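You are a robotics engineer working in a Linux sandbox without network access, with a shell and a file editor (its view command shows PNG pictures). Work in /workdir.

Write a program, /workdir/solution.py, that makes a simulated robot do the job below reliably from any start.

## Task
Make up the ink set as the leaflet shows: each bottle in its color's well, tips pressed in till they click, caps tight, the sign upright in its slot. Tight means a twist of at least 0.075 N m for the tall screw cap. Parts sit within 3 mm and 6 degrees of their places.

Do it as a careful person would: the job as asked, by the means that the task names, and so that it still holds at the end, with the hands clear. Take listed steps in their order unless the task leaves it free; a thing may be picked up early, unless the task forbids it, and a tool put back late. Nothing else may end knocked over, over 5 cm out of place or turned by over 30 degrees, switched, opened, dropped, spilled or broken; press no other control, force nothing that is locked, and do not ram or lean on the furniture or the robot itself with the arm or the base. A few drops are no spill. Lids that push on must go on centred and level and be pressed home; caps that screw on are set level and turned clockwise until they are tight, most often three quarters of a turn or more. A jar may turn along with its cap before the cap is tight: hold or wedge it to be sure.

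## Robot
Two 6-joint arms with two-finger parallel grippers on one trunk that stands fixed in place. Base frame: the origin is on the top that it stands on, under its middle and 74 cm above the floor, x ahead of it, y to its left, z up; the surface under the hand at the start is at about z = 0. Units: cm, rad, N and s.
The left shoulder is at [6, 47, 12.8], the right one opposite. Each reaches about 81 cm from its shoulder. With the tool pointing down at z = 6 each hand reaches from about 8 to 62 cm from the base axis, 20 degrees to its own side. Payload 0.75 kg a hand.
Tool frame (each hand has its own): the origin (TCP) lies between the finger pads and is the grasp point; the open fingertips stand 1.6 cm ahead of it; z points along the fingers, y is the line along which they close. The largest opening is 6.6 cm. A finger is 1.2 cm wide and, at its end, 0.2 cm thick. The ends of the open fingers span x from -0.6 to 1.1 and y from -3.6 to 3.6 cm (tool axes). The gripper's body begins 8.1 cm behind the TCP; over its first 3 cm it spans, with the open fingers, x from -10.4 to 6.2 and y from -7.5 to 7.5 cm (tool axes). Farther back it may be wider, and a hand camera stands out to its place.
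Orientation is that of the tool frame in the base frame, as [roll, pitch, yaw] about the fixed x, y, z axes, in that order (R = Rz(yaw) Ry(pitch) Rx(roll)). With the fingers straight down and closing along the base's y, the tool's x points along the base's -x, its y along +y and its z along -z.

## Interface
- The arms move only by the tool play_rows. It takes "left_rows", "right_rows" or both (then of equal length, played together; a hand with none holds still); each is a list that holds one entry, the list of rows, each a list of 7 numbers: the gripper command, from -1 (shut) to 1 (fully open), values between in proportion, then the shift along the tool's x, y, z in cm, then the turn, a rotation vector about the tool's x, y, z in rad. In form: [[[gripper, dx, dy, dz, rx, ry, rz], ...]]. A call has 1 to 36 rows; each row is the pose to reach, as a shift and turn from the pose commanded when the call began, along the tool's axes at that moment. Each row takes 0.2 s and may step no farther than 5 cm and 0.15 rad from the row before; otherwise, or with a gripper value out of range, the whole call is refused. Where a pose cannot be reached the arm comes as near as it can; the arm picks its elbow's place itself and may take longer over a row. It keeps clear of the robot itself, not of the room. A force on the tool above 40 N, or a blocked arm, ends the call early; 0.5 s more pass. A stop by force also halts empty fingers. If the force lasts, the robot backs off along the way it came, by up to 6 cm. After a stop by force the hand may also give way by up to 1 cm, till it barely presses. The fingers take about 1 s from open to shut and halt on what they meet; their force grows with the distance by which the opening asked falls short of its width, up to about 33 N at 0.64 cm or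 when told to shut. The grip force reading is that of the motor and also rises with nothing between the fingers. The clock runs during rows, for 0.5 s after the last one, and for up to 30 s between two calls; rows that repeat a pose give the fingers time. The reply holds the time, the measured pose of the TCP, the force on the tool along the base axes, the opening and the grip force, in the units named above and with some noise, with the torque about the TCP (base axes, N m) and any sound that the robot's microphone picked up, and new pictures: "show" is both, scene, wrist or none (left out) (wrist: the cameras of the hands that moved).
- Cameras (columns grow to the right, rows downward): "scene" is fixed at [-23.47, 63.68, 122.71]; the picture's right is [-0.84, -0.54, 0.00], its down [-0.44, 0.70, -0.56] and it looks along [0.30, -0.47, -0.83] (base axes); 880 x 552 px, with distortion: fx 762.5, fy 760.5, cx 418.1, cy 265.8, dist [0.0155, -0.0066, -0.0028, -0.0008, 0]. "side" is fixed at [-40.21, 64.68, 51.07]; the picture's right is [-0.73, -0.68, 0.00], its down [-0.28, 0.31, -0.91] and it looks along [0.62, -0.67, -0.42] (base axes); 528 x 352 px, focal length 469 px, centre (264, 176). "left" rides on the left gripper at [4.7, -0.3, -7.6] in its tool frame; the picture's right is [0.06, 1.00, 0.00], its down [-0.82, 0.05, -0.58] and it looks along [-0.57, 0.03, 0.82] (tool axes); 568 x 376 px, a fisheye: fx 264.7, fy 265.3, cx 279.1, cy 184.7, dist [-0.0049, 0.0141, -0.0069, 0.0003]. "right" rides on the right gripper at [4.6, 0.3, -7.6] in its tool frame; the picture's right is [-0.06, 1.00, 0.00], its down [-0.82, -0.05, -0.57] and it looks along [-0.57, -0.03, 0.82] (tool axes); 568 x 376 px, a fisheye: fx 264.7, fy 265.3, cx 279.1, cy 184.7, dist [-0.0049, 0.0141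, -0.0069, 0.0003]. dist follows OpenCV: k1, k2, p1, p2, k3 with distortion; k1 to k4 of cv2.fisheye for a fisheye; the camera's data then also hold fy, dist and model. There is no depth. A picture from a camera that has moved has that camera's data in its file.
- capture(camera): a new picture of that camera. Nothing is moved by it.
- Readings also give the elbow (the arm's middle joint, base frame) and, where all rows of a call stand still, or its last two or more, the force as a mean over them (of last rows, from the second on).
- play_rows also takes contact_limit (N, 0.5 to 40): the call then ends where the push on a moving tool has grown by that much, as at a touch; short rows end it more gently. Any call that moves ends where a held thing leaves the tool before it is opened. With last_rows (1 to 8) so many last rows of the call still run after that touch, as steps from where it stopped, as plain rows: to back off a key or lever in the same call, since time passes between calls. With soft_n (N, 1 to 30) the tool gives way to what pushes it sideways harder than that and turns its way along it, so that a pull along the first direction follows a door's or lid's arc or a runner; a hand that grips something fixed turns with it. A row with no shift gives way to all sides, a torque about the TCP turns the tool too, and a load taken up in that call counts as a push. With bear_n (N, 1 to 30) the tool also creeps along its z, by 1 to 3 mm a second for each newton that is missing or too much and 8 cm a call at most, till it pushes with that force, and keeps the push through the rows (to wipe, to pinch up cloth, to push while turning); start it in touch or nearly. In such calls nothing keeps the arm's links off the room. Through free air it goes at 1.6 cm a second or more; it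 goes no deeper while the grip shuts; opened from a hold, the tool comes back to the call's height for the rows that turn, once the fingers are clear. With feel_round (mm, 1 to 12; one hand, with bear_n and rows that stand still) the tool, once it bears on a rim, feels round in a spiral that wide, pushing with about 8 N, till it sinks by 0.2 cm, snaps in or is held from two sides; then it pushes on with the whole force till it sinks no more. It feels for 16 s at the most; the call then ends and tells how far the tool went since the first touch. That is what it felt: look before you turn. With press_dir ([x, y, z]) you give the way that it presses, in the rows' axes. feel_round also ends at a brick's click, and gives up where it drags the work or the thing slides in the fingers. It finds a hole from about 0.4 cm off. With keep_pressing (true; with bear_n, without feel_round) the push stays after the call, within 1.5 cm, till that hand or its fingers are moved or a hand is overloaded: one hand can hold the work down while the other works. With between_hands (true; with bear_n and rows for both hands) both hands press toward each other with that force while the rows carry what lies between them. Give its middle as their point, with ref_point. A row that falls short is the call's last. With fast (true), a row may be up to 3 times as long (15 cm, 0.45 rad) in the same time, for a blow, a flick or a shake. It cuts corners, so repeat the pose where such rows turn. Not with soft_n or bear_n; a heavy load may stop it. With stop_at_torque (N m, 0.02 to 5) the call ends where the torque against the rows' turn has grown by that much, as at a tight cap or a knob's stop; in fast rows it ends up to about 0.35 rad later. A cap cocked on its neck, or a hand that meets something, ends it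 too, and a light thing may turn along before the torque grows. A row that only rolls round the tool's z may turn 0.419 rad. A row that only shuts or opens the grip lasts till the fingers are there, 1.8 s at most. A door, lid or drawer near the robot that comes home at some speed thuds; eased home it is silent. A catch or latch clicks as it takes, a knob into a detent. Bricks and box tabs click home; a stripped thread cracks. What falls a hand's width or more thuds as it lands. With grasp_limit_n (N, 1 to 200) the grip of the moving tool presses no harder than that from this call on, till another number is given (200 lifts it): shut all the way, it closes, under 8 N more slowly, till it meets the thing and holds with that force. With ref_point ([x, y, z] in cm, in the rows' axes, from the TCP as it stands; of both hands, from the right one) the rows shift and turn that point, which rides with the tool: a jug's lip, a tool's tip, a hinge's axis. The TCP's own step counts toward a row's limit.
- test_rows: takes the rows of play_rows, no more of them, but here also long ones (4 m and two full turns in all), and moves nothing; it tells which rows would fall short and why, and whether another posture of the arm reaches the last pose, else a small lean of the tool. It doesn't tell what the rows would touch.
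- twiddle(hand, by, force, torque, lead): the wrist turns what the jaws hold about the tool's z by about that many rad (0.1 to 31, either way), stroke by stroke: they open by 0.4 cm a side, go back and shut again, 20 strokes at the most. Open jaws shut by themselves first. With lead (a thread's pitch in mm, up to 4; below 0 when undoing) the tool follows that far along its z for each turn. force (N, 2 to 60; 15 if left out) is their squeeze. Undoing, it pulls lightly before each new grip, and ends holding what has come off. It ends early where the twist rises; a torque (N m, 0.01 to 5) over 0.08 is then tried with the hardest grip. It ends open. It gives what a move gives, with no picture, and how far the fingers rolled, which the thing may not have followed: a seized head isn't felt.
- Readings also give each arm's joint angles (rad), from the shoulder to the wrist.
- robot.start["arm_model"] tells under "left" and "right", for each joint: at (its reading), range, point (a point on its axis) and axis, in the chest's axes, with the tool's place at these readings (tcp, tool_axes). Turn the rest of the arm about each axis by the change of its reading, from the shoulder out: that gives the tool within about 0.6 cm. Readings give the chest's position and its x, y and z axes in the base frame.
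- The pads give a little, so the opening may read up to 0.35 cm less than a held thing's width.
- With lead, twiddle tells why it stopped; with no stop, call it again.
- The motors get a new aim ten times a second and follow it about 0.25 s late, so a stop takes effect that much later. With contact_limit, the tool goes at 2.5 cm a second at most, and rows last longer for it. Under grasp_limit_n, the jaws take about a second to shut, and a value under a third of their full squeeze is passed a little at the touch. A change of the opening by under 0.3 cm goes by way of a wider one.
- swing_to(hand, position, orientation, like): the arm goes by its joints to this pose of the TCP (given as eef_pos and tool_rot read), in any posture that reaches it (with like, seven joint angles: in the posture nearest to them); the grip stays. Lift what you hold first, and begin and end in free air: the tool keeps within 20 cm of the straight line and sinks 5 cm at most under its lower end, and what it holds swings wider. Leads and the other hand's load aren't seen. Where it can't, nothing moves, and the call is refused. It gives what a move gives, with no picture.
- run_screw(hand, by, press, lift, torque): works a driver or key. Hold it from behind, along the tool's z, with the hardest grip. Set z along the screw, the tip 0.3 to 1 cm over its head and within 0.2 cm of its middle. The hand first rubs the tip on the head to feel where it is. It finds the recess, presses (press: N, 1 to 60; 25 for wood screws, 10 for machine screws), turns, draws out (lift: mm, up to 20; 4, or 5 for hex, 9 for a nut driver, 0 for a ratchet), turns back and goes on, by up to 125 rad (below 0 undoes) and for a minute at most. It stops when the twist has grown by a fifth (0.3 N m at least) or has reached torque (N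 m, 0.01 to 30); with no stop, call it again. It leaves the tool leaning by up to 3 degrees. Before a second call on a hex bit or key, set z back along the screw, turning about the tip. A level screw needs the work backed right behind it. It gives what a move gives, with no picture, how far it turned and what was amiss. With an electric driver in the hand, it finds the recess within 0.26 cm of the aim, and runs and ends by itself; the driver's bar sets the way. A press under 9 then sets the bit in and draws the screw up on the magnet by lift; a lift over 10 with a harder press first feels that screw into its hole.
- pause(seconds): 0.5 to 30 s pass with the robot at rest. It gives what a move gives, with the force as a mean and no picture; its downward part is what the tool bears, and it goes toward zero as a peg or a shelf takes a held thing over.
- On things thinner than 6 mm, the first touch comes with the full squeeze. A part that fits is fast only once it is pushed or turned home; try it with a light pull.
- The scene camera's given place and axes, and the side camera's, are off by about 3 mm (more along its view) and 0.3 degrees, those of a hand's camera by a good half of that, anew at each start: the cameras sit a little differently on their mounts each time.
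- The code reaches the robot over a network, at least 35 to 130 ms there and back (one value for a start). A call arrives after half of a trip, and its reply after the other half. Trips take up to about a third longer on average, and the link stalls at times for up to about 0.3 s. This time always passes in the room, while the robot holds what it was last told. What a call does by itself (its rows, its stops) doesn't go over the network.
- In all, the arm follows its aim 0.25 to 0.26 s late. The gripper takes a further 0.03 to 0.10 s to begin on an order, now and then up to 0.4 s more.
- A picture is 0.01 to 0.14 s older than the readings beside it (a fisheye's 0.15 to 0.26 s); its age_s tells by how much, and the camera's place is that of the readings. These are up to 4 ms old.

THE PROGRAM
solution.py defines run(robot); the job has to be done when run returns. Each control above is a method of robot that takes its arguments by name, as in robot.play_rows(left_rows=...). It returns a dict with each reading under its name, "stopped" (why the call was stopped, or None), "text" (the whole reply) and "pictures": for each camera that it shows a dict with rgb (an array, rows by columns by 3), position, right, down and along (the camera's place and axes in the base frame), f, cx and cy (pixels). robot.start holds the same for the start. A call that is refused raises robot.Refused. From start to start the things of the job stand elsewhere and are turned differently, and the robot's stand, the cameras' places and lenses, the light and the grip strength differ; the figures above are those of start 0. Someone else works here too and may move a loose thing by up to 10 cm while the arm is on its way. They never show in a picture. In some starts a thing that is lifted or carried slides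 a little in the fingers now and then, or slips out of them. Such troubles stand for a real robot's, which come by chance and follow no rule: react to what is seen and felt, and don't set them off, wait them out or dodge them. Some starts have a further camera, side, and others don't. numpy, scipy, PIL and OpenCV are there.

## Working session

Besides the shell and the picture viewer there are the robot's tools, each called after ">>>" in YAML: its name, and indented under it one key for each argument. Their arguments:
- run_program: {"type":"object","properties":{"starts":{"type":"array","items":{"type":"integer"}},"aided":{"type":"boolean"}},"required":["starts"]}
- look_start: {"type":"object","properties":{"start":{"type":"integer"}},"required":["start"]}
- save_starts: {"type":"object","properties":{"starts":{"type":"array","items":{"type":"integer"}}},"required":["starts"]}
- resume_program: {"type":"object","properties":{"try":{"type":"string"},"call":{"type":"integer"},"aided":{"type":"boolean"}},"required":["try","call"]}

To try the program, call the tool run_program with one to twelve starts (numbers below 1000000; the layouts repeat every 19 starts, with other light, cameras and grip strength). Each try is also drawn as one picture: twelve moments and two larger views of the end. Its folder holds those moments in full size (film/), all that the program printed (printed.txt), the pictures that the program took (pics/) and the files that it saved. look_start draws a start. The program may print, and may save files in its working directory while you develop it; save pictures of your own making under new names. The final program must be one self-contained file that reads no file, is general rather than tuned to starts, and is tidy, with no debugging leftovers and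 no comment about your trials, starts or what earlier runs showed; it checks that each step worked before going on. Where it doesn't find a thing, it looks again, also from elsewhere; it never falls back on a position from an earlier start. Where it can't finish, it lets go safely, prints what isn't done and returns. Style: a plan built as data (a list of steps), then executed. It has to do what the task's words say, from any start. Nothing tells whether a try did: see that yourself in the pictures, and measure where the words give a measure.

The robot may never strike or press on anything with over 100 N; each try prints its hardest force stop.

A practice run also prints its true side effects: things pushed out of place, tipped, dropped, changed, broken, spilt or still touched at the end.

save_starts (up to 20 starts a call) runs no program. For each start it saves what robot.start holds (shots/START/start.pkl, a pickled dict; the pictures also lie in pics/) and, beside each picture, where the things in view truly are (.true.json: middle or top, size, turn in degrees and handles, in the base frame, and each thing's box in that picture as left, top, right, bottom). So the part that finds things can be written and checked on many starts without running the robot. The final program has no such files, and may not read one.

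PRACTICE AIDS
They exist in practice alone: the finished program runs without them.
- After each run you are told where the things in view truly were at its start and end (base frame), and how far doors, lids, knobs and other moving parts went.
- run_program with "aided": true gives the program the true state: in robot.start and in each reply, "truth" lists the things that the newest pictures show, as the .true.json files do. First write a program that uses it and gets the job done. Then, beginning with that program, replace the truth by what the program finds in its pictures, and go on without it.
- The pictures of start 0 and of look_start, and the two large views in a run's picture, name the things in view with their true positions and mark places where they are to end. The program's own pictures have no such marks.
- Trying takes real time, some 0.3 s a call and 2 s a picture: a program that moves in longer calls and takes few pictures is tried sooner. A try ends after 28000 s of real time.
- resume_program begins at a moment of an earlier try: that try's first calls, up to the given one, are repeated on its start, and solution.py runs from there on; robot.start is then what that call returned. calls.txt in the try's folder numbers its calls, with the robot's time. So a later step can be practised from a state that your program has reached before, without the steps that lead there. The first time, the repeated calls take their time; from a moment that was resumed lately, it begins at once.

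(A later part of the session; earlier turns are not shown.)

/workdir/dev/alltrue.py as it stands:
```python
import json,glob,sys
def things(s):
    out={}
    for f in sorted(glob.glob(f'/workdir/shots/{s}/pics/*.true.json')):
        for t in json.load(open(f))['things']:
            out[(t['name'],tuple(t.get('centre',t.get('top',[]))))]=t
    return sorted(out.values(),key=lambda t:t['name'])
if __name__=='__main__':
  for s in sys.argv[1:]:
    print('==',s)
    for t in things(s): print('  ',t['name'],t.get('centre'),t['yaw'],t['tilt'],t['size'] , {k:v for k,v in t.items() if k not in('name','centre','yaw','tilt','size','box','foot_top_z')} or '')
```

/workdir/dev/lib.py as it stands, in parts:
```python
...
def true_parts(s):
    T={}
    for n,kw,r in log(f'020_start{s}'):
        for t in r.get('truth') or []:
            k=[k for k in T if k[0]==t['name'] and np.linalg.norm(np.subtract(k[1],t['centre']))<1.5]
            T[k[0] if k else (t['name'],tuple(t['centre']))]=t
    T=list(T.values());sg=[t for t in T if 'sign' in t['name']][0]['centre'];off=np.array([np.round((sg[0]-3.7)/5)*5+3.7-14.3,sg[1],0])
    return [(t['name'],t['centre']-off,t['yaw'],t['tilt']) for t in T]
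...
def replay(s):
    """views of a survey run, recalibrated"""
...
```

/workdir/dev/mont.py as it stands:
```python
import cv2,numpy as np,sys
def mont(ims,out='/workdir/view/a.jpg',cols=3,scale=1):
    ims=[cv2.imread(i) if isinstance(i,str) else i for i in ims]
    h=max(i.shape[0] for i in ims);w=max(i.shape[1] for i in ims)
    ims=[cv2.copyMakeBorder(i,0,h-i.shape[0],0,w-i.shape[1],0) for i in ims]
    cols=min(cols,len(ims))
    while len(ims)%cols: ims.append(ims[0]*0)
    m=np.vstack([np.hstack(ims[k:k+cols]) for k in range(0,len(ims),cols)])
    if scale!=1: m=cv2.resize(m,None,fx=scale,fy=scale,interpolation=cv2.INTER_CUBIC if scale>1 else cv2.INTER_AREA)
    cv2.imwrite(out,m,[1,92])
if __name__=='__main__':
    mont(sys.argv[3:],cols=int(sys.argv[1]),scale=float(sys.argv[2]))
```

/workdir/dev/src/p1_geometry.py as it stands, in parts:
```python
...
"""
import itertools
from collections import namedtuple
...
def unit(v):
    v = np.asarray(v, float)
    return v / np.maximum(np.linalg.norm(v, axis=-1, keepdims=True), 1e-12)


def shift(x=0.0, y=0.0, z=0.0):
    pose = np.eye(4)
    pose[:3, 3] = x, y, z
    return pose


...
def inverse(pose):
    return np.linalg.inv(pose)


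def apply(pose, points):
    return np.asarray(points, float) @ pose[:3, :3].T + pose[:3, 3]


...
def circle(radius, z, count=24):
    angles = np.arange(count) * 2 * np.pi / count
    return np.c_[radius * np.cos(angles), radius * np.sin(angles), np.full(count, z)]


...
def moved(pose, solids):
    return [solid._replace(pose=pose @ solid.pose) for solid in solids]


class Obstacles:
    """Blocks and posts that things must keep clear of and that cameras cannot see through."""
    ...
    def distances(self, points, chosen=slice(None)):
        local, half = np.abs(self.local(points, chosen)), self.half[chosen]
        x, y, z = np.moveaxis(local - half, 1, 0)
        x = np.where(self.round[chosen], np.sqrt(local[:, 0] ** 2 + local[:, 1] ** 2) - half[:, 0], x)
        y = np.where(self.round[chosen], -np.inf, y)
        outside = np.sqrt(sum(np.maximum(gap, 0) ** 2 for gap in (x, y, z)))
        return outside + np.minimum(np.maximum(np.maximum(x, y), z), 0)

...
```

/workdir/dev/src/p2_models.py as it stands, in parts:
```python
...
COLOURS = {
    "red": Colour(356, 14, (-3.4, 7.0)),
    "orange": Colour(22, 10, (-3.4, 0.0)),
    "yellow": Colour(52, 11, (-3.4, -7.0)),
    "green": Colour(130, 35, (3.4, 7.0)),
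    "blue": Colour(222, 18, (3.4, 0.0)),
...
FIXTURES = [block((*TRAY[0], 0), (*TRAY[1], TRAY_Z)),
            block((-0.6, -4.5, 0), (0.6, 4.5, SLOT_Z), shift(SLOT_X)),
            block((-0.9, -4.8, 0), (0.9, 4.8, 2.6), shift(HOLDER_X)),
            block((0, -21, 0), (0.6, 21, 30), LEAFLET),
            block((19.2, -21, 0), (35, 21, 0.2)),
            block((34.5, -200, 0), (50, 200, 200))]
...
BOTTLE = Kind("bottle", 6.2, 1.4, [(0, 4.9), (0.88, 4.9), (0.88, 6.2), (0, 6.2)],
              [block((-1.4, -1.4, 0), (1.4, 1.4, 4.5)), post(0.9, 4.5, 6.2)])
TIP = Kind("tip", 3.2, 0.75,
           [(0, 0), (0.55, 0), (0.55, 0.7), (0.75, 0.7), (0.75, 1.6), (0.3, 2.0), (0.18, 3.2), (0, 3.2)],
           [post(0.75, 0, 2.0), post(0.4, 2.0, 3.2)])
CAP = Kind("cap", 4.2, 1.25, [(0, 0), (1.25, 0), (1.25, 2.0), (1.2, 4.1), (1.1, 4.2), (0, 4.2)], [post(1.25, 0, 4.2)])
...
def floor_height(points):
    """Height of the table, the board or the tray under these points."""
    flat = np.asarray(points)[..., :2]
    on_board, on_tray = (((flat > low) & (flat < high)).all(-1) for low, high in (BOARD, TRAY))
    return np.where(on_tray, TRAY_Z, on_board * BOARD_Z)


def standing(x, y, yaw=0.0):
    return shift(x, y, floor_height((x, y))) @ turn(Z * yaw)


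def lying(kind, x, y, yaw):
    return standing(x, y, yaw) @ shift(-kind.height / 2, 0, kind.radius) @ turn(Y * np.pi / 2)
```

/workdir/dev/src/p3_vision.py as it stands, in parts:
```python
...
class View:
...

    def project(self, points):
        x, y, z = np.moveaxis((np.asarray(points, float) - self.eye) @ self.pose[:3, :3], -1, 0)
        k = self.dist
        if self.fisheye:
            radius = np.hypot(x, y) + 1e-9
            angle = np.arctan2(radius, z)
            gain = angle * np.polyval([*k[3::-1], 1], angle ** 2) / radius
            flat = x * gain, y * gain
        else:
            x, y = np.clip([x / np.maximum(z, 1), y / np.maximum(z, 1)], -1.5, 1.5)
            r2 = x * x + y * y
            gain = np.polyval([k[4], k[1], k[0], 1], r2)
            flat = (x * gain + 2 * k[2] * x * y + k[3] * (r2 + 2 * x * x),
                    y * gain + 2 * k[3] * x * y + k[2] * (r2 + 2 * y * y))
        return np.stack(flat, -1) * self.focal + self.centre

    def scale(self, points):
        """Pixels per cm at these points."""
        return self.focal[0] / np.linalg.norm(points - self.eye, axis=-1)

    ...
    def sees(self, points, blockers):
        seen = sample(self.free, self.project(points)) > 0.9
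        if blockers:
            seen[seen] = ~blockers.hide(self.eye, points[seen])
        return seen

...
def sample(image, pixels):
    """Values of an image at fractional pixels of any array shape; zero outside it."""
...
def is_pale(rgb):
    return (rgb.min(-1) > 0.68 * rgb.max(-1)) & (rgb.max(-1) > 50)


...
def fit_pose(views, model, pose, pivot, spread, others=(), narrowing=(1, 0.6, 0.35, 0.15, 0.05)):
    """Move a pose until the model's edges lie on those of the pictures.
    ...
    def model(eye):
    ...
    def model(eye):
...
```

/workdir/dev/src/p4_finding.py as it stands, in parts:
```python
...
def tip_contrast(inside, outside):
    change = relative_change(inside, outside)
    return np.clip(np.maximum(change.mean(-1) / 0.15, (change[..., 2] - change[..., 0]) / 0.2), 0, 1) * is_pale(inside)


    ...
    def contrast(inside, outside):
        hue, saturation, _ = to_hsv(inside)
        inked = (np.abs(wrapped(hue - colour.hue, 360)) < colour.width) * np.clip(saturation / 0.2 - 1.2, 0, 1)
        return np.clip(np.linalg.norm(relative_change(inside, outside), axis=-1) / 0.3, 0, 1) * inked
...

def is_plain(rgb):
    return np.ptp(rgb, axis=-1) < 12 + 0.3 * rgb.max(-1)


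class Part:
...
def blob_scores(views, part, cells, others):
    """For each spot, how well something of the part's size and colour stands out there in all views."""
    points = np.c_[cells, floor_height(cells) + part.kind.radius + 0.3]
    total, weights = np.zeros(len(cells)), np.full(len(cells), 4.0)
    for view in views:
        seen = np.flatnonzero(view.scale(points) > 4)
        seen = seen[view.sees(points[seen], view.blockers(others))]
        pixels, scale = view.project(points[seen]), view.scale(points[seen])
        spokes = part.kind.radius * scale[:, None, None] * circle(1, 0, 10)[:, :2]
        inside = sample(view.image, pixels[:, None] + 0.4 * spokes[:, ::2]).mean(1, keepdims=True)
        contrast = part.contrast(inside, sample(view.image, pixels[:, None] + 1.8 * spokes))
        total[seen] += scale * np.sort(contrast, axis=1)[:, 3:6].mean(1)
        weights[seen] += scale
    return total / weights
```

View /workdir/view/a.jpg

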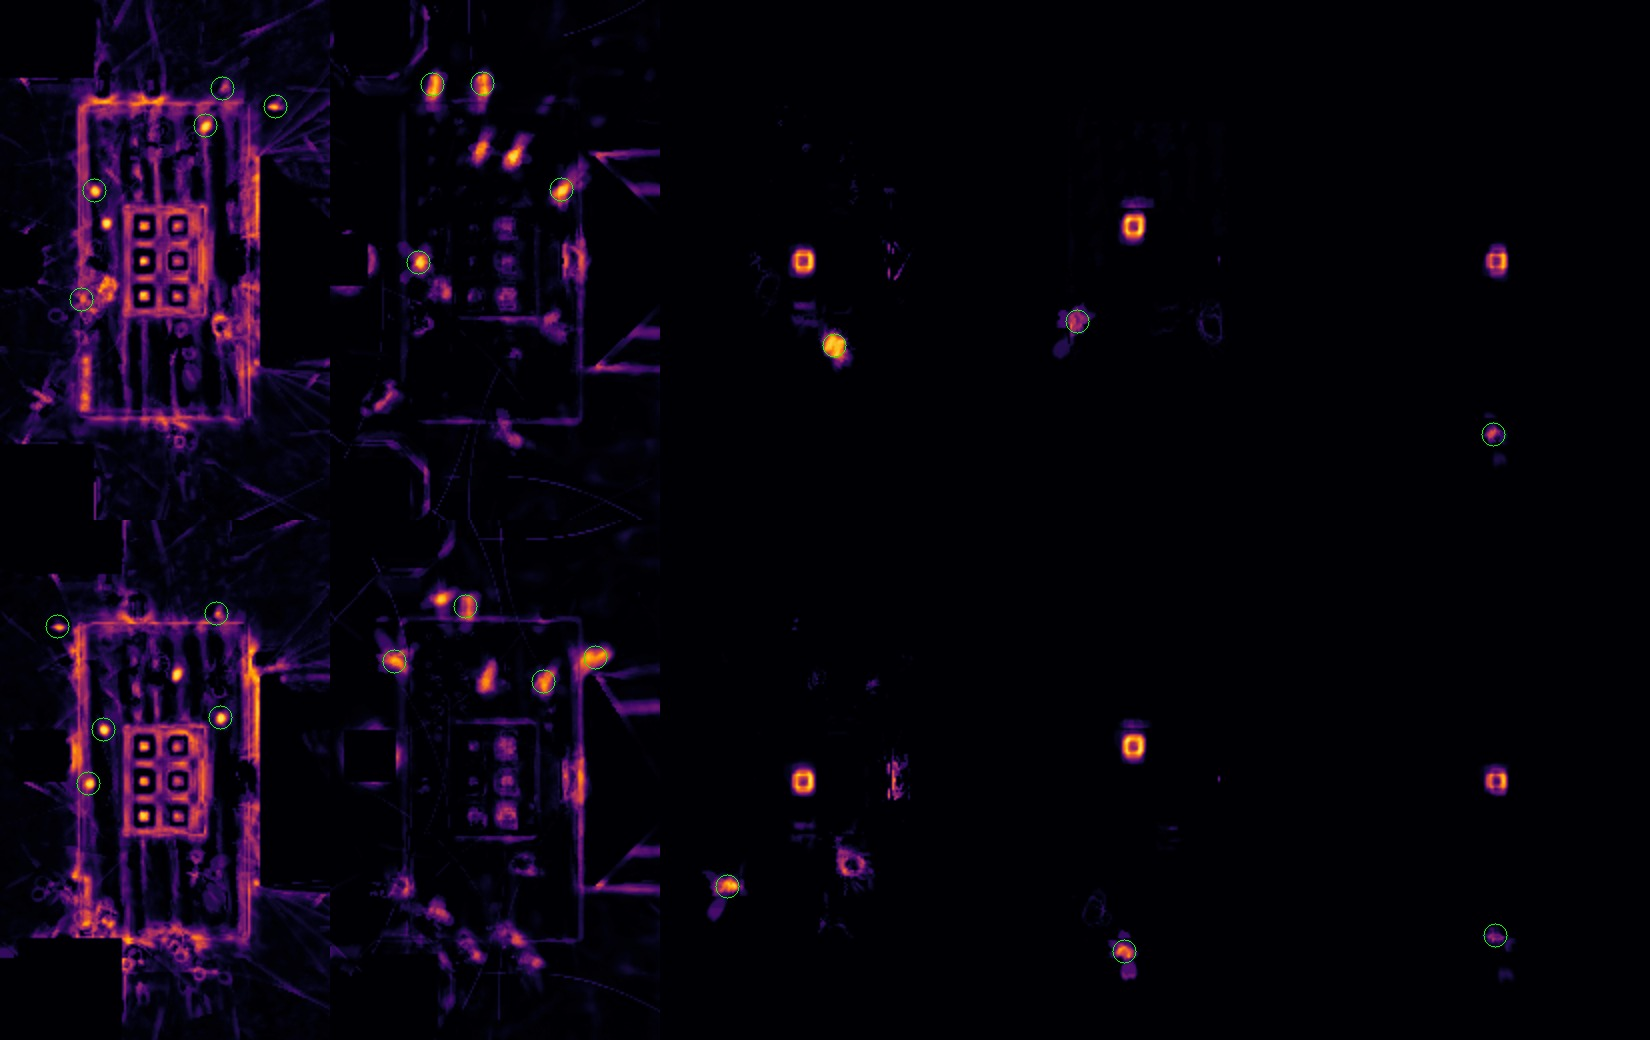

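View /workdir/view/b.jpg

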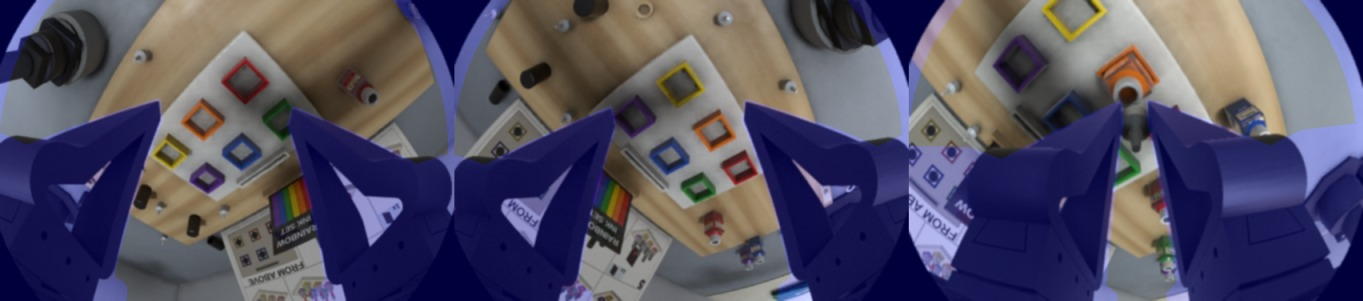

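```bash
cd /workdir/dev; python - <<'E'
s=open('src/p3_vision.py').read()
s=s.replace('''    def project(self''','''    @functools.cached_property
    def grain(self):
        """Direction of the edge at each pixel as a doubled angle, with a length that fades for faint edges."""
        dx, dy = (cv2.Sobel(self.image, -1, *order, scale=1 / 8) for order in ((1, 0), (0, 1)))
        xx, yy, xy = (dx * dx).sum(-1), (dy * dy).sum(-1), (dx * dy).sum(-1)
        noise = 4 + 6 * np.percentile((xx + yy)[self.free > 0], 30)
        return np.dstack([xx - yy, 2 * xy]) / (xx + yy + np.float32(noise))[..., None]

    def project(self''')
open('src/p3_vision.py','w').write(s)
s=open('src/p1_geometry.py').read().replace("import itertools","import functools\nimport itertools")
open('src/p1_geometry.py','w').write(s)
s=open('src/p4_finding.py').read()
s=s.replace("* is_pale(inside)","* is_white(inside)").replace('''def is_plain''','''def is_white(rgb):
    return is_pale(rgb) & (rgb[..., 2] > 0.82 * rgb[..., 0])


def is_plain''')
s=s.replace("circle(1, 0, 10)","circle(1, 0, 12)").replace("np.sort(contrast, axis=1)[:, 3:6].mean(1)","np.sort(np.minimum(contrast[:, :6], contrast[:, 6:]))[:, 1:4].mean(1)")
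s+='''def outline_scores(views, model, pose, offsets, others):
    """How well a model's outline shows with the pose shifted by each offset, and how much of it is in sight."""
    total, weight = np.zeros(len(offsets)), 0.0
    for view in views:
        outlines, blockers = model(apply(inverse(pose), view.eye)), view.blockers(others)
        worth = min(view.scale(pose[:3, 3]), 20) / sum(len(edges.points) for edges in outlines)
        for edges in outlines:
            points, normals = apply(pose, edges.points), edges.normals @ pose[:3, :3].T
            seen = view.sees(points, blockers)
            points, normals = points[seen], normals[seen]
            outward = unit(view.project(points + 0.01 * normals) - view.project(points))
            doubled = np.c_[outward[:, 0] ** 2 - outward[:, 1] ** 2, 2 * outward.prod(1)]
            pixels = view.project(points + offsets[:, None])
            match = (sample(view.grain, pixels) * doubled).sum(-1)
            total += worth * np.where(edges.inside(sample(view.image, pixels - 2 * outward)), match, 0).sum(1)
            weight += worth * len(points)
    return total / (weight + 2), weight


def square_grid(reach, step):
    line = np.arange(-reach, reach + step / 2, step)
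    return np.array(list(itertools.product(line, line, [0.0])))


Sighting = namedtuple("Sighting", "pose score weight")


def middle_of(kind, pose):
    return apply(pose, Z * kind.height / 2)


def best_of(views, part, poses, offsets, others):
    best = Sighting(poses[0], -1, 0)
    for pose in poses:
        scores, weight = outline_scores(views, part.edges, pose, offsets, others)
        if scores.max() > best.score:
            best = Sighting(shift(*offsets[scores.argmax()]) @ pose, scores.max(), weight)
    return best


def refined(views, part, pose, others, doubt=0.2):
    """Fit a part that rests about at this pose."""
    spread = np.diag([doubt, doubt, 0.04, 0, 0, 0.12])
    fit = fit_pose(views, part.edges, pose, middle_of(part.kind, pose), spread, others)
    return best_of(views, part, [fit.pose], np.zeros((1, 3)), others)


def examine(views, part, spot, others):
    """The resting pose near a spot in which the part fits the pictures best."""
    point = np.array([[*spot, floor_height(spot) + part.kind.radius]])
    views = [view for view in views if view.sees(point, view.blockers(others))[0]]
    views = sorted(views, key=lambda view: -view.scale(point[0]))[:5]
    upright = [standing(*spot, yaw) for yaw in np.arange(0, 1.5, np.pi / 8 if part.kind is BOTTLE else 2)]
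    fallen = [lying(part.kind, *spot, yaw) for yaw in np.arange(0, 3 if part.kind is CAP else 6, np.pi / 8)]
    offsets = square_grid(part.kind.height / 3.2, 0.25)
    guesses = [best_of(views[:3], part, poses, offsets, others).pose for poses in (upright, fallen)]
    return [refined(views, part, pose, others) for pose in guesses]


def peaks(scores, cells, apart, least):
    scores = scores.copy()
    while scores.max(initial=0) > least:
        best = cells[scores.argmax()]
        yield best, scores.max()
        scores[np.linalg.norm(cells - best, axis=1) < apart] = 0


'''
open('src/p4_finding.py','w').write(s)
E
cat > t.py <<'E'
from lib import *
for s in map(int,sys.argv[1:]):
    vs,base,fixed=replay(s);T=true_parts(s);t=time.time()
    xs,ys=np.arange(-32,34,.4),np.arange(-52,52,.4);cells=np.stack(np.meshgrid(xs,ys),-1).reshape(-1,2)
    cells=cells[Obstacles(FIXTURES+fixed).distances(np.c_[cells,np.full(len(cells),.1)]).min(0)>.6]
    others=[];print('==',s)
    for p,cnt in [(Part(BOTTLE,c),1) for c in COLOURS]+[(Part(CAP),6),(Part(TIP),6)]:
        if others: cells=cells[Obstacles(others).distances(np.c_[cells,floor_height(cells)+1]).min(0)>.6]
        S=blob_scores(vs,p,cells,others);R=[]
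        for c,sc in itertools.islice(peaks(S,cells,2.5,.08),2*cnt+1):
            g=examine(vs,p,c,others);k=int(g[1].score>g[0].score);m=middle_of(p.kind,g[k].pose)
            tt=min([x for x in T if p.kind.name in x[0] and (p.colour or '') in x[0]],key=lambda x:np.linalg.norm(x[1]-m));e=np.linalg.norm(tt[1]-m)
            R.append((g[k].score,g[k].pose,f"{sc*100:.0f}:{g[k].score*100:.0f}/{g[1-k].score*100:.0f}"+'UL'[k]+(f"({e*10:.0f}{'!' if k!=(tt[3]>20) else ''})" if e<2.5 else '')))
        R.sort(key=lambda r:-r[0]);others+=[x for r in R[:cnt] for x in moved(r[1],p.kind.solids)]
        print(p.colour or p.kind.name,*[r[2] for r in R[:cnt+1+cnt//3]],end=' | ' if p.colour and p.colour!='purple' else '\n')
    print(round(time.time()-t))
E
export OMP_NUM_THREADS=1; python t.py 19 20 21 22 24 > o1.txt & python t.py 26 28 29 32 37 > o2.txt; wait; cat o1.txt o2.txt
```

```text
== 19
red 92:40/20L(1) 20:39/6L(1) | orange 88:74/27U(0) 86:73/25U(0) | yellow 31:61/12U(0) 71:61/16U(0) | green 21:46/7U(0) 38:44/10U(0) | blue 18:49/13U(0) 64:48/13U(0) | purple 18:50/14U(0) 22:49/12U(0)
cap 75:88/26U(1) 69:85/20U 78:81/20U(0) 53:77/28U 59:74/26L(1) 39:72/11L(0) 63:71/25L(0) 60:41/38L 49:39/35L
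tip 94:50/20U 91:45/23U(1) 62:43/17U(1) 89:38/20L(1) 91:37/16U(0) 56:32/13U(0) 40:27/22U 46:18/2L 40:17/8L
22
== 20
red 80:58/14U(1) 40:56/10U(1) | orange 69:57/18U(1) 79:55/19U(0) | yellow 31:68/13U(0) 82:68/17U(0) | green 13:49/11U(1) 37:45/10U(1) | blue 91:36/7L(1) 41:35/6L(1) | purple 91:37/8L(1) 32:37/6L(1)
cap 70:83/27U(0) 65:82/27U 67:81/33U(0) 83:81/28U(0) 65:78/26U 64:73/33U(0) 34:29/22L 25:24/9L 40:21/5L
tip 84:57/23U(0) 91:43/18U(1) 79:39/14U(0) 84:36/25L(1) 94:35/13U 74:26/13U(0) 37:18/16L 44:18/-2L 55:15/5L
23
== 21
red 85:64/19U(0) 48:61/12U(0) | orange 90:54/12U(0) 59:19/12U | yellow 76:56/22U(1) 40:54/19U(1) | green 32:48/13U(1) 22:12/10L(20!) | blue 48:21/13U(13) 15:11/11L | purple 17:51/9U(1) 47:46/12U(1)
cap 48:87/36U(1) 52:82/32U 75:81/28U 67:76/29U(1) 71:75/29L(1) 40:67/11L(1) 49:67/11L(1) 60:49/23L 52:47/47U
tip 67:47/16U(1) 94:46/23U(0) 93:41/17U 84:40/13U(0) 82:39/10L(2) 90:38/21U(1) 49:22/12U 47:20/18L 55:18/8L
21
== 22
red 58:58/11U(1) 42:58/13U(0) | orange 87:61/19U(1) 36:57/13U(1) | yellow 38:53/7U(1) 78:16/11U(12) | green 17:17/6L 66:16/5L(2) | blue 30:49/9U(0) 22:9/5L | purple 30:29/10L(2) 61:14/8L(13)
cap 62:82/24U(0) 74:82/41U(0) 36:81/41U(0) 75:81/29U(0) 58:75/35U(0) 65:73/40U 81:72/24U 39:36/20U 53:25/17L
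tip 92:46/16U 49:41/18U(0) 37:40/20U(1) 56:30/13U(0) 56:29/20U(0) 41:28/18L 86:21/11U(4) 36:19/1L 37:19/4L
23
== 24
red 69:52/13U(0) 31:52/13U(0) | orange 87:50/20U(0) 36:31/15U | yellow 60:50/11U(0) 37:50/11U(0) | green 20:39/11U(0) 17:39/12U(0) | blue 25:34/6U(0) 16:12/5U | purple 33:52/10U(0) 21:44/8U(0)
cap 69:81/26U(0) 78:76/42U(0) 43:76/16L 76:75/41U(1) 69:73/31U(0) 59:71/31U 39:30/18L 35:29/20L 68:29/19L
tip 87:57/25U(1) 90:46/16U 91:43/19U(0) 38:42/20U(1) 49:40/6U 87:38/25L(2) 58:37/19U(0) 44:23/22U 64:22/10L
23
== 26
red 46:53/16U(0) 19:46/13U(0) | orange 88:70/18U(0) 60:67/18U(1) | yellow 82:65/21U(1) 27:64/17U(1) | green 34:51/14U(0) 15:48/14U(0) | blue 56:54/12U(1) 14:8/4L | purple 24:46/14U(1) 21:16/3L
cap 83:83/38U(1) 79:79/27U(0) 70:79/22U(0) 64:76/22U 78:75/41U(0) 81:73/38U 39:44/25U 40:32/14U 34:32/29U(15)
tip 63:43/13U(1) 78:37/24U 92:35/13U(0) 43:28/2L 52:27/24U 60:25/19U(1) 81:23/22U(12!) 43:19/-1L 68:17/-4L
21
== 28
red 50:55/12U(0) 17:12/5L | orange 92:70/16U(0) 39:66/7U(0) | yellow 68:61/15U(0) 25:59/14U(0) | green 20:48/12U(0) 29:48/11U(0) | blue 13:42/8U(0) 23:42/9U(0) | purple 37:46/11U(1) 13:12/5L(21!)
cap 68:89/28U 28:88/23U 77:75/37U(0) 71:73/23U(0) 80:66/31U(0) 50:61/25U(0) 32:58/28U 67:49/26U 35:28/15U
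tip 81:57/24U(0) 59:52/18U(0) 69:45/27L(1) 71:38/17U(0) 52:36/20U(0) 39:31/8L 55:27/20U 46:20/4L 42:18/7L
23
== 29
red 53:57/14U(1) 14:11/8L(20!) | orange 85:70/27U(1) 69:69/26U(1) | yellow 50:59/16U(0) 69:57/12U(0) | green 36:52/17U(1) 13:18/9L | blue 49:44/10U(0) 13:6/4L | purple 25:46/13U(0) 8:11/-1L
cap 79:84/20U 59:84/52U(0) 77:83/35U(1) 53:81/19L(3) 35:80/14L(2) 41:77/28L(2) 60:76/27L(2) 64:72/34U 33:44/24U
tip 80:42/10U(0) 81:42/20U(0) 89:39/11U(0) 79:36/22U 35:29/19U(6) 38:27/21U(0) 52:26/5L 34:19/3L 36:18/12L
22
== 32
red 67:43/13U(1) 20:12/5L | orange 85:53/17U(1) 73:53/12U(1) | yellow 53:61/19U(1) 66:58/10U(1) | green 21:56/10U(0) 28:54/12U(0) | blue 91:40/12L(1) 46:37/20L(1) | purple 29:49/12U(0) 18:47/13U(0)
cap 79:89/42U(1) 66:81/30U(0) 49:74/24U(0) 58:74/23U 48:70/16L(1) 85:70/25L(2) 60:62/23U 30:26/26U 56:26/9L
tip 79:49/23U 76:45/23U(0) 75:45/22U(1) 90:43/19U(0) 90:42/18U(0) 48:36/8U(0) 57:23/17U 45:21/18L 54:18/12L
23
== 37
red 90:41/16L(1) 20:30/11L | orange 46:36/4L(1) 42:26/17L | yellow 28:39/9U 92:35/18L(1) | green 23:10/9L | blue 34:50/13U(0) 21:49/8U(0) | purple 30:48/8U(0) 13:48/12U(0)
cap 76:82/24U 73:82/32U(0) 73:78/22U(0) 55:75/38U(1) 78:75/36U 40:70/24L(1) 57:70/39L(1) 71:44/32L 35:39/28U
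tip 89:54/22U(0) 42:47/2U 86:46/15U 94:41/17U(0) 89:40/18U(0) 87:39/12U(0) 89:38/7U(0) 39:21/7L 35:19/9L
22
```

```bash
cd /workdir/dev; ls -la . src; cat src/p1_geometry.py src/p2_models.py
```

```text
.:
total 372
drwxr-xr-x 4 agent agent   4096 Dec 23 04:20 .
drwxr-xr-x 8 agent agent   4096 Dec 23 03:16 ..
drwxr-xr-x 2 agent agent   4096 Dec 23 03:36 __pycache__
-rw-r--r-- 1 agent agent    553 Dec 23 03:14 alltrue.py
-rw-r--r-- 1 agent agent   2959 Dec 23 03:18 base.py
-rw-r--r-- 1 agent agent    417 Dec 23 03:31 build.py
-rw-r--r-- 1 agent agent   2416 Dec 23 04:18 bundle.py
-rw-r--r-- 1 agent agent   1580 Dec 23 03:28 fingerfit.py
-rw-r--r-- 1 agent agent   1269 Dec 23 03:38 harness.py
-rw-r--r-- 1 agent agent   1174 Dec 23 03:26 kinfit.py
-rw-r--r-- 1 agent agent   3985 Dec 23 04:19 lib.py
-rw-r--r-- 1 agent agent    683 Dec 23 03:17 mont.py
-rw-r--r-- 1 agent agent   2100 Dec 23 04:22 o1.txt
-rw-r--r-- 1 agent agent   2072 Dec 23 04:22 o2.txt
-rw-r--r-- 1 agent agent   1213 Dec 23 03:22 plot.py
-rw-r--r-- 1 agent agent 269679 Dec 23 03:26 poses.pkl
drwxr-xr-x 2 agent agent   4096 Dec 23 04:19 src
-rw-r--r-- 1 agent agent   1330 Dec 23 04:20 t.py
-rw-r--r-- 1 agent agent    838 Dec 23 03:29 t_station.py
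-rw-r--r-- 1 agent agent   4384 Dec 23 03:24 tray0.py
-rw-r--r-- 1 agent agent   4580 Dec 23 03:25 tray1.py
-rw-r--r-- 1 agent agent   1122 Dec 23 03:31 x1.py
-rw-r--r-- 1 agent agent   1399 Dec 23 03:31 x2.py
-rw-r--r-- 1 agent agent   1896 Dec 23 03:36 x3.py
-rw-r--r-- 1 agent agent   1826 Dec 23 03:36 x4.py
-rw-r--r-- 1 agent agent   1150 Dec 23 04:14 x5.py

src:
total 60
drwxr-xr-x 2 agent agent  4096 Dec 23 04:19 .
drwxr-xr-x 4 agent agent  4096 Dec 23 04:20 ..
-rw-r--r-- 1 agent agent  4967 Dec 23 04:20 p1_geometry.py
-rw-r--r-- 1 agent agent  2930 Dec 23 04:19 p2_models.py
-rw-r--r-- 1 agent agent 16718 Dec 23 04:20 p3_vision.py
-rw-r--r-- 1 agent agent  5653 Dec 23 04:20 p4_finding.py
-rw-r--r-- 1 agent agent 11347 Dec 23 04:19 p5_arm.py
"""Make up the ink set: bottles into their wells, tips clicked in, caps tightened, sign into its slot.

All poses are 4 x 4 matrices in cm.  The world frame lies on the table under the middle of the six
wells, x toward the leaflet and z up.  A part's frame lies in the middle of its foot, z along its axis.
"""
import functools
import itertools
from collections import namedtuple

import cv2
import numpy as np
from scipy.spatial.transform import Rotation

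# ---------------------------------------------------------------------------------------------
# Geometry
# ---------------------------------------------------------------------------------------------

X, Y, Z = np.eye(3)


def unit(v):
    v = np.asarray(v, float)
    return v / np.maximum(np.linalg.norm(v, axis=-1, keepdims=True), 1e-12)


def shift(x=0.0, y=0.0, z=0.0):
    pose = np.eye(4)
    pose[:3, 3] = x, y, z
    return pose


def turn(vector):
    pose = np.eye(4)
    pose[:3, :3] = cv2.Rodrigues(np.asarray(vector, float))[0]
    return pose


def rotvec(pose):
    return Rotation.from_matrix(pose[:3, :3]).as_rotvec()


def inverse(pose):
    return np.linalg.inv(pose)


def apply(pose, points):
    return np.asarray(points, float) @ pose[:3, :3].T + pose[:3, 3]


def nudged(pose, twist):
    """The pose shifted by twist[:3] and turned about its own origin by twist[3:], in world axes."""
    new = turn(twist[3:]) @ pose
    new[:3, 3] = pose[:3, 3] + twist[:3]
    return new


def twist_between(old, new):
    return np.r_[new[:3, 3] - old[:3, 3], rotvec(new[:3, :3] @ old[:3, :3].T)]


def raised(pose, height):
    return shift(z=height) @ pose


def lean(pose):
    """Angle between a frame's z and the vertical."""
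    return float(np.arccos(np.clip(pose[2, 2], -1, 1)))


def heading(vector):
    return float(np.arctan2(vector[1], vector[0]))


def wrapped(angle, period=2 * np.pi):
    return (angle + period / 2) % period - period / 2


def pose_jacobian(function, values, step=1e-5):
    """Twist of function(values) per unit of each value."""
    here = function(values)
    columns = []
    for change in np.eye(len(values)) * step:
        there = function(values + change)
        spin = there[:3, :3] @ here[:3, :3].T
        columns.append([*(there[:3, 3] - here[:3, 3]), spin[2, 1], spin[0, 2], spin[1, 0]])
    return np.array(columns).T / step


def box_corners(low, high):
    return np.array(list(itertools.product(*zip(low, high))), float)


def circle(radius, z, count=24):
    angles = np.arange(count) * 2 * np.pi / count
    return np.c_[radius * np.cos(angles), radius * np.sin(angles), np.full(count, z)]


Solid = namedtuple("Solid", "pose half round")


def block(low, high, pose=np.eye(4)):
    return Solid(pose @ shift(*np.add(low, high) / 2), np.subtract(high, low) / 2, False)


def post(radius, bottom, top, pose=np.eye(4)):
    return block((-radius, -radius, bottom), (radius, radius, top), pose)._replace(round=True)


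def rod(start, end, radius):
    along = np.subtract(end, start)
    pose = shift(*start) @ turn(Z * heading(along)) @ turn(Y * np.arccos(unit(along)[2]))
    return post(radius, 0, np.linalg.norm(along), pose)


def moved(pose, solids):
    return [solid._replace(pose=pose @ solid.pose) for solid in solids]


class Obstacles:
    """Blocks and posts that things must keep clear of and that cameras cannot see through."""

    def __init__(self, solids):
        self.frames = inverse(np.array([solid.pose for solid in solids]))
        self.half = np.array([solid.half for solid in solids])[:, :, None]
        self.round = np.array([solid.round for solid in solids])[:, None]

    def local(self, points, chosen=slice(None)):
        return self.frames[chosen, :3, :3] @ points.T + self.frames[chosen, :3, 3:]

    def distances(self, points, chosen=slice(None)):
        local, half = np.abs(self.local(points, chosen)), self.half[chosen]
        x, y, z = np.moveaxis(local - half, 1, 0)
        x = np.where(self.round[chosen], np.sqrt(local[:, 0] ** 2 + local[:, 1] ** 2) - half[:, 0], x)
        y = np.where(self.round[chosen], -np.inf, y)
        outside = np.sqrt(sum(np.maximum(gap, 0) ** 2 for gap in (x, y, z)))
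        return outside + np.minimum(np.maximum(np.maximum(x, y), z), 0)

    def clearance(self, points, enough=3.0):
        """The least distance of these points from any obstacle; more than enough counts as enough."""
        middle = points.mean(0, keepdims=True)
        near = self.distances(middle)[:, 0] < np.sqrt(((points - middle) ** 2).sum(1).max()) + enough
        return self.distances(points, near).min(initial=enough)

    def hide(self, eye, points):
        start = self.local(eye[None])
        ray = self.local(points) - start + 1e-9
        first, second = (-self.half - start) / ray, (self.half - start) / ray
        enters, leaves = np.minimum(first, second).max(1), np.maximum(first, second).min(1)
        return ((enters < leaves) & (enters > 0) & (enters < 1)).any(0)


# ---------------------------------------------------------------------------------------------
# The station and the parts
# ---------------------------------------------------------------------------------------------

Colour = namedtuple("Colour", "hue width well")
COLOURS = {
    "red": Colour(356, 14, (-3.4, 7.0)),
    "orange": Colour(22, 10, (-3.4, 0.0)),
    "yellow": Colour(52, 11, (-3.4, -7.0)),
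    "green": Colour(130, 35, (3.4, 7.0)),
    "blue": Colour(222, 18, (3.4, 0.0)),
    "purple": Colour(268, 24, (3.4, -7.0)),
}
BOARD_Z, TRAY_Z, WELL_Z = 1.2, 3.22, 4.78
BOARD = np.array([[-16.33, -31.43], [17.5, 31.43]])
TRAY = np.array([[-7.3, -10.66], [8.65, 10.66]])
WELL_OUTSIDE, WELL_INSIDE = 1.85, 1.5
SLOT_X, SLOT_Z, HOLDER_X = 7.55, 4.3, 13.95
LEAFLET = shift(19.2) @ turn(Y * np.radians(30))

FLOORS = [block((-200, -200, -9), (200, 200, 0)), block((*BOARD[0], -9), (*BOARD[1], BOARD_Z))]
FIXTURES = [block((*TRAY[0], 0), (*TRAY[1], TRAY_Z)),
            block((-0.6, -4.5, 0), (0.6, 4.5, SLOT_Z), shift(SLOT_X)),
            block((-0.9, -4.8, 0), (0.9, 4.8, 2.6), shift(HOLDER_X)),
            block((0, -21, 0), (0.6, 21, 30), LEAFLET),
            block((19.2, -21, 0), (35, 21, 0.2)),
            block((34.5, -200, 0), (50, 200, 200))]
FIXTURES += [block((-WELL_OUTSIDE,) * 3, (WELL_OUTSIDE, WELL_OUTSIDE, WELL_Z), shift(*colour.well))
             for colour in COLOURS.values()]
FIXTURES += [post(1.0, 0, 2.0, shift(x, y)) for x in (-5.0, -11.0) for y in (-16.1, -22.1, -28.1)]

# The robot's own mast, in its base frame.
MAST = [post(5.2, 0, 4.5), post(4.2, 4.5, 10), rod((-1, 0, 9), (-11, 0, 40), 3), post(11, 36, 70, shift(-8))]

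# A kind of part: its height, half its width, the outline (radius, z) of what is round about it, and
# the solids that stand for it as an obstacle.
Kind = namedtuple("Kind", "name height radius profile solids")
BOTTLE = Kind("bottle", 6.2, 1.4, [(0, 4.9), (0.88, 4.9), (0.88, 6.2), (0, 6.2)],
              [block((-1.4, -1.4, 0), (1.4, 1.4, 4.5)), post(0.9, 4.5, 6.2)])
TIP = Kind("tip", 3.2, 0.75,
           [(0, 0), (0.55, 0), (0.55, 0.7), (0.75, 0.7), (0.75, 1.6), (0.3, 2.0), (0.18, 3.2), (0, 3.2)],
           [post(0.75, 0, 2.0), post(0.4, 2.0, 3.2)])
CAP = Kind("cap", 4.2, 1.25, [(0, 0), (1.25, 0), (1.25, 2.0), (1.2, 4.1), (1.1, 4.2), (0, 4.2)], [post(1.25, 0, 4.2)])
SIGN = Kind("sign", 12.5, 0.15, [], [block((-0.15, -4, 0), (0.15, 4, 12.5))])


def floor_height(points):
    """Height of the table, the board or the tray under these points."""
    flat = np.asarray(points)[..., :2]
    on_board, on_tray = (((flat > low) & (flat < high)).all(-1) for low, high in (BOARD, TRAY))
    return np.where(on_tray, TRAY_Z, on_board * BOARD_Z)


def standing(x, y, yaw=0.0):
    return shift(x, y, floor_height((x, y))) @ turn(Z * yaw)


def lying(kind, x, y, yaw):
    return standing(x, y, yaw) @ shift(-kind.height / 2, 0, kind.radius) @ turn(Y * np.pi / 2)
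```

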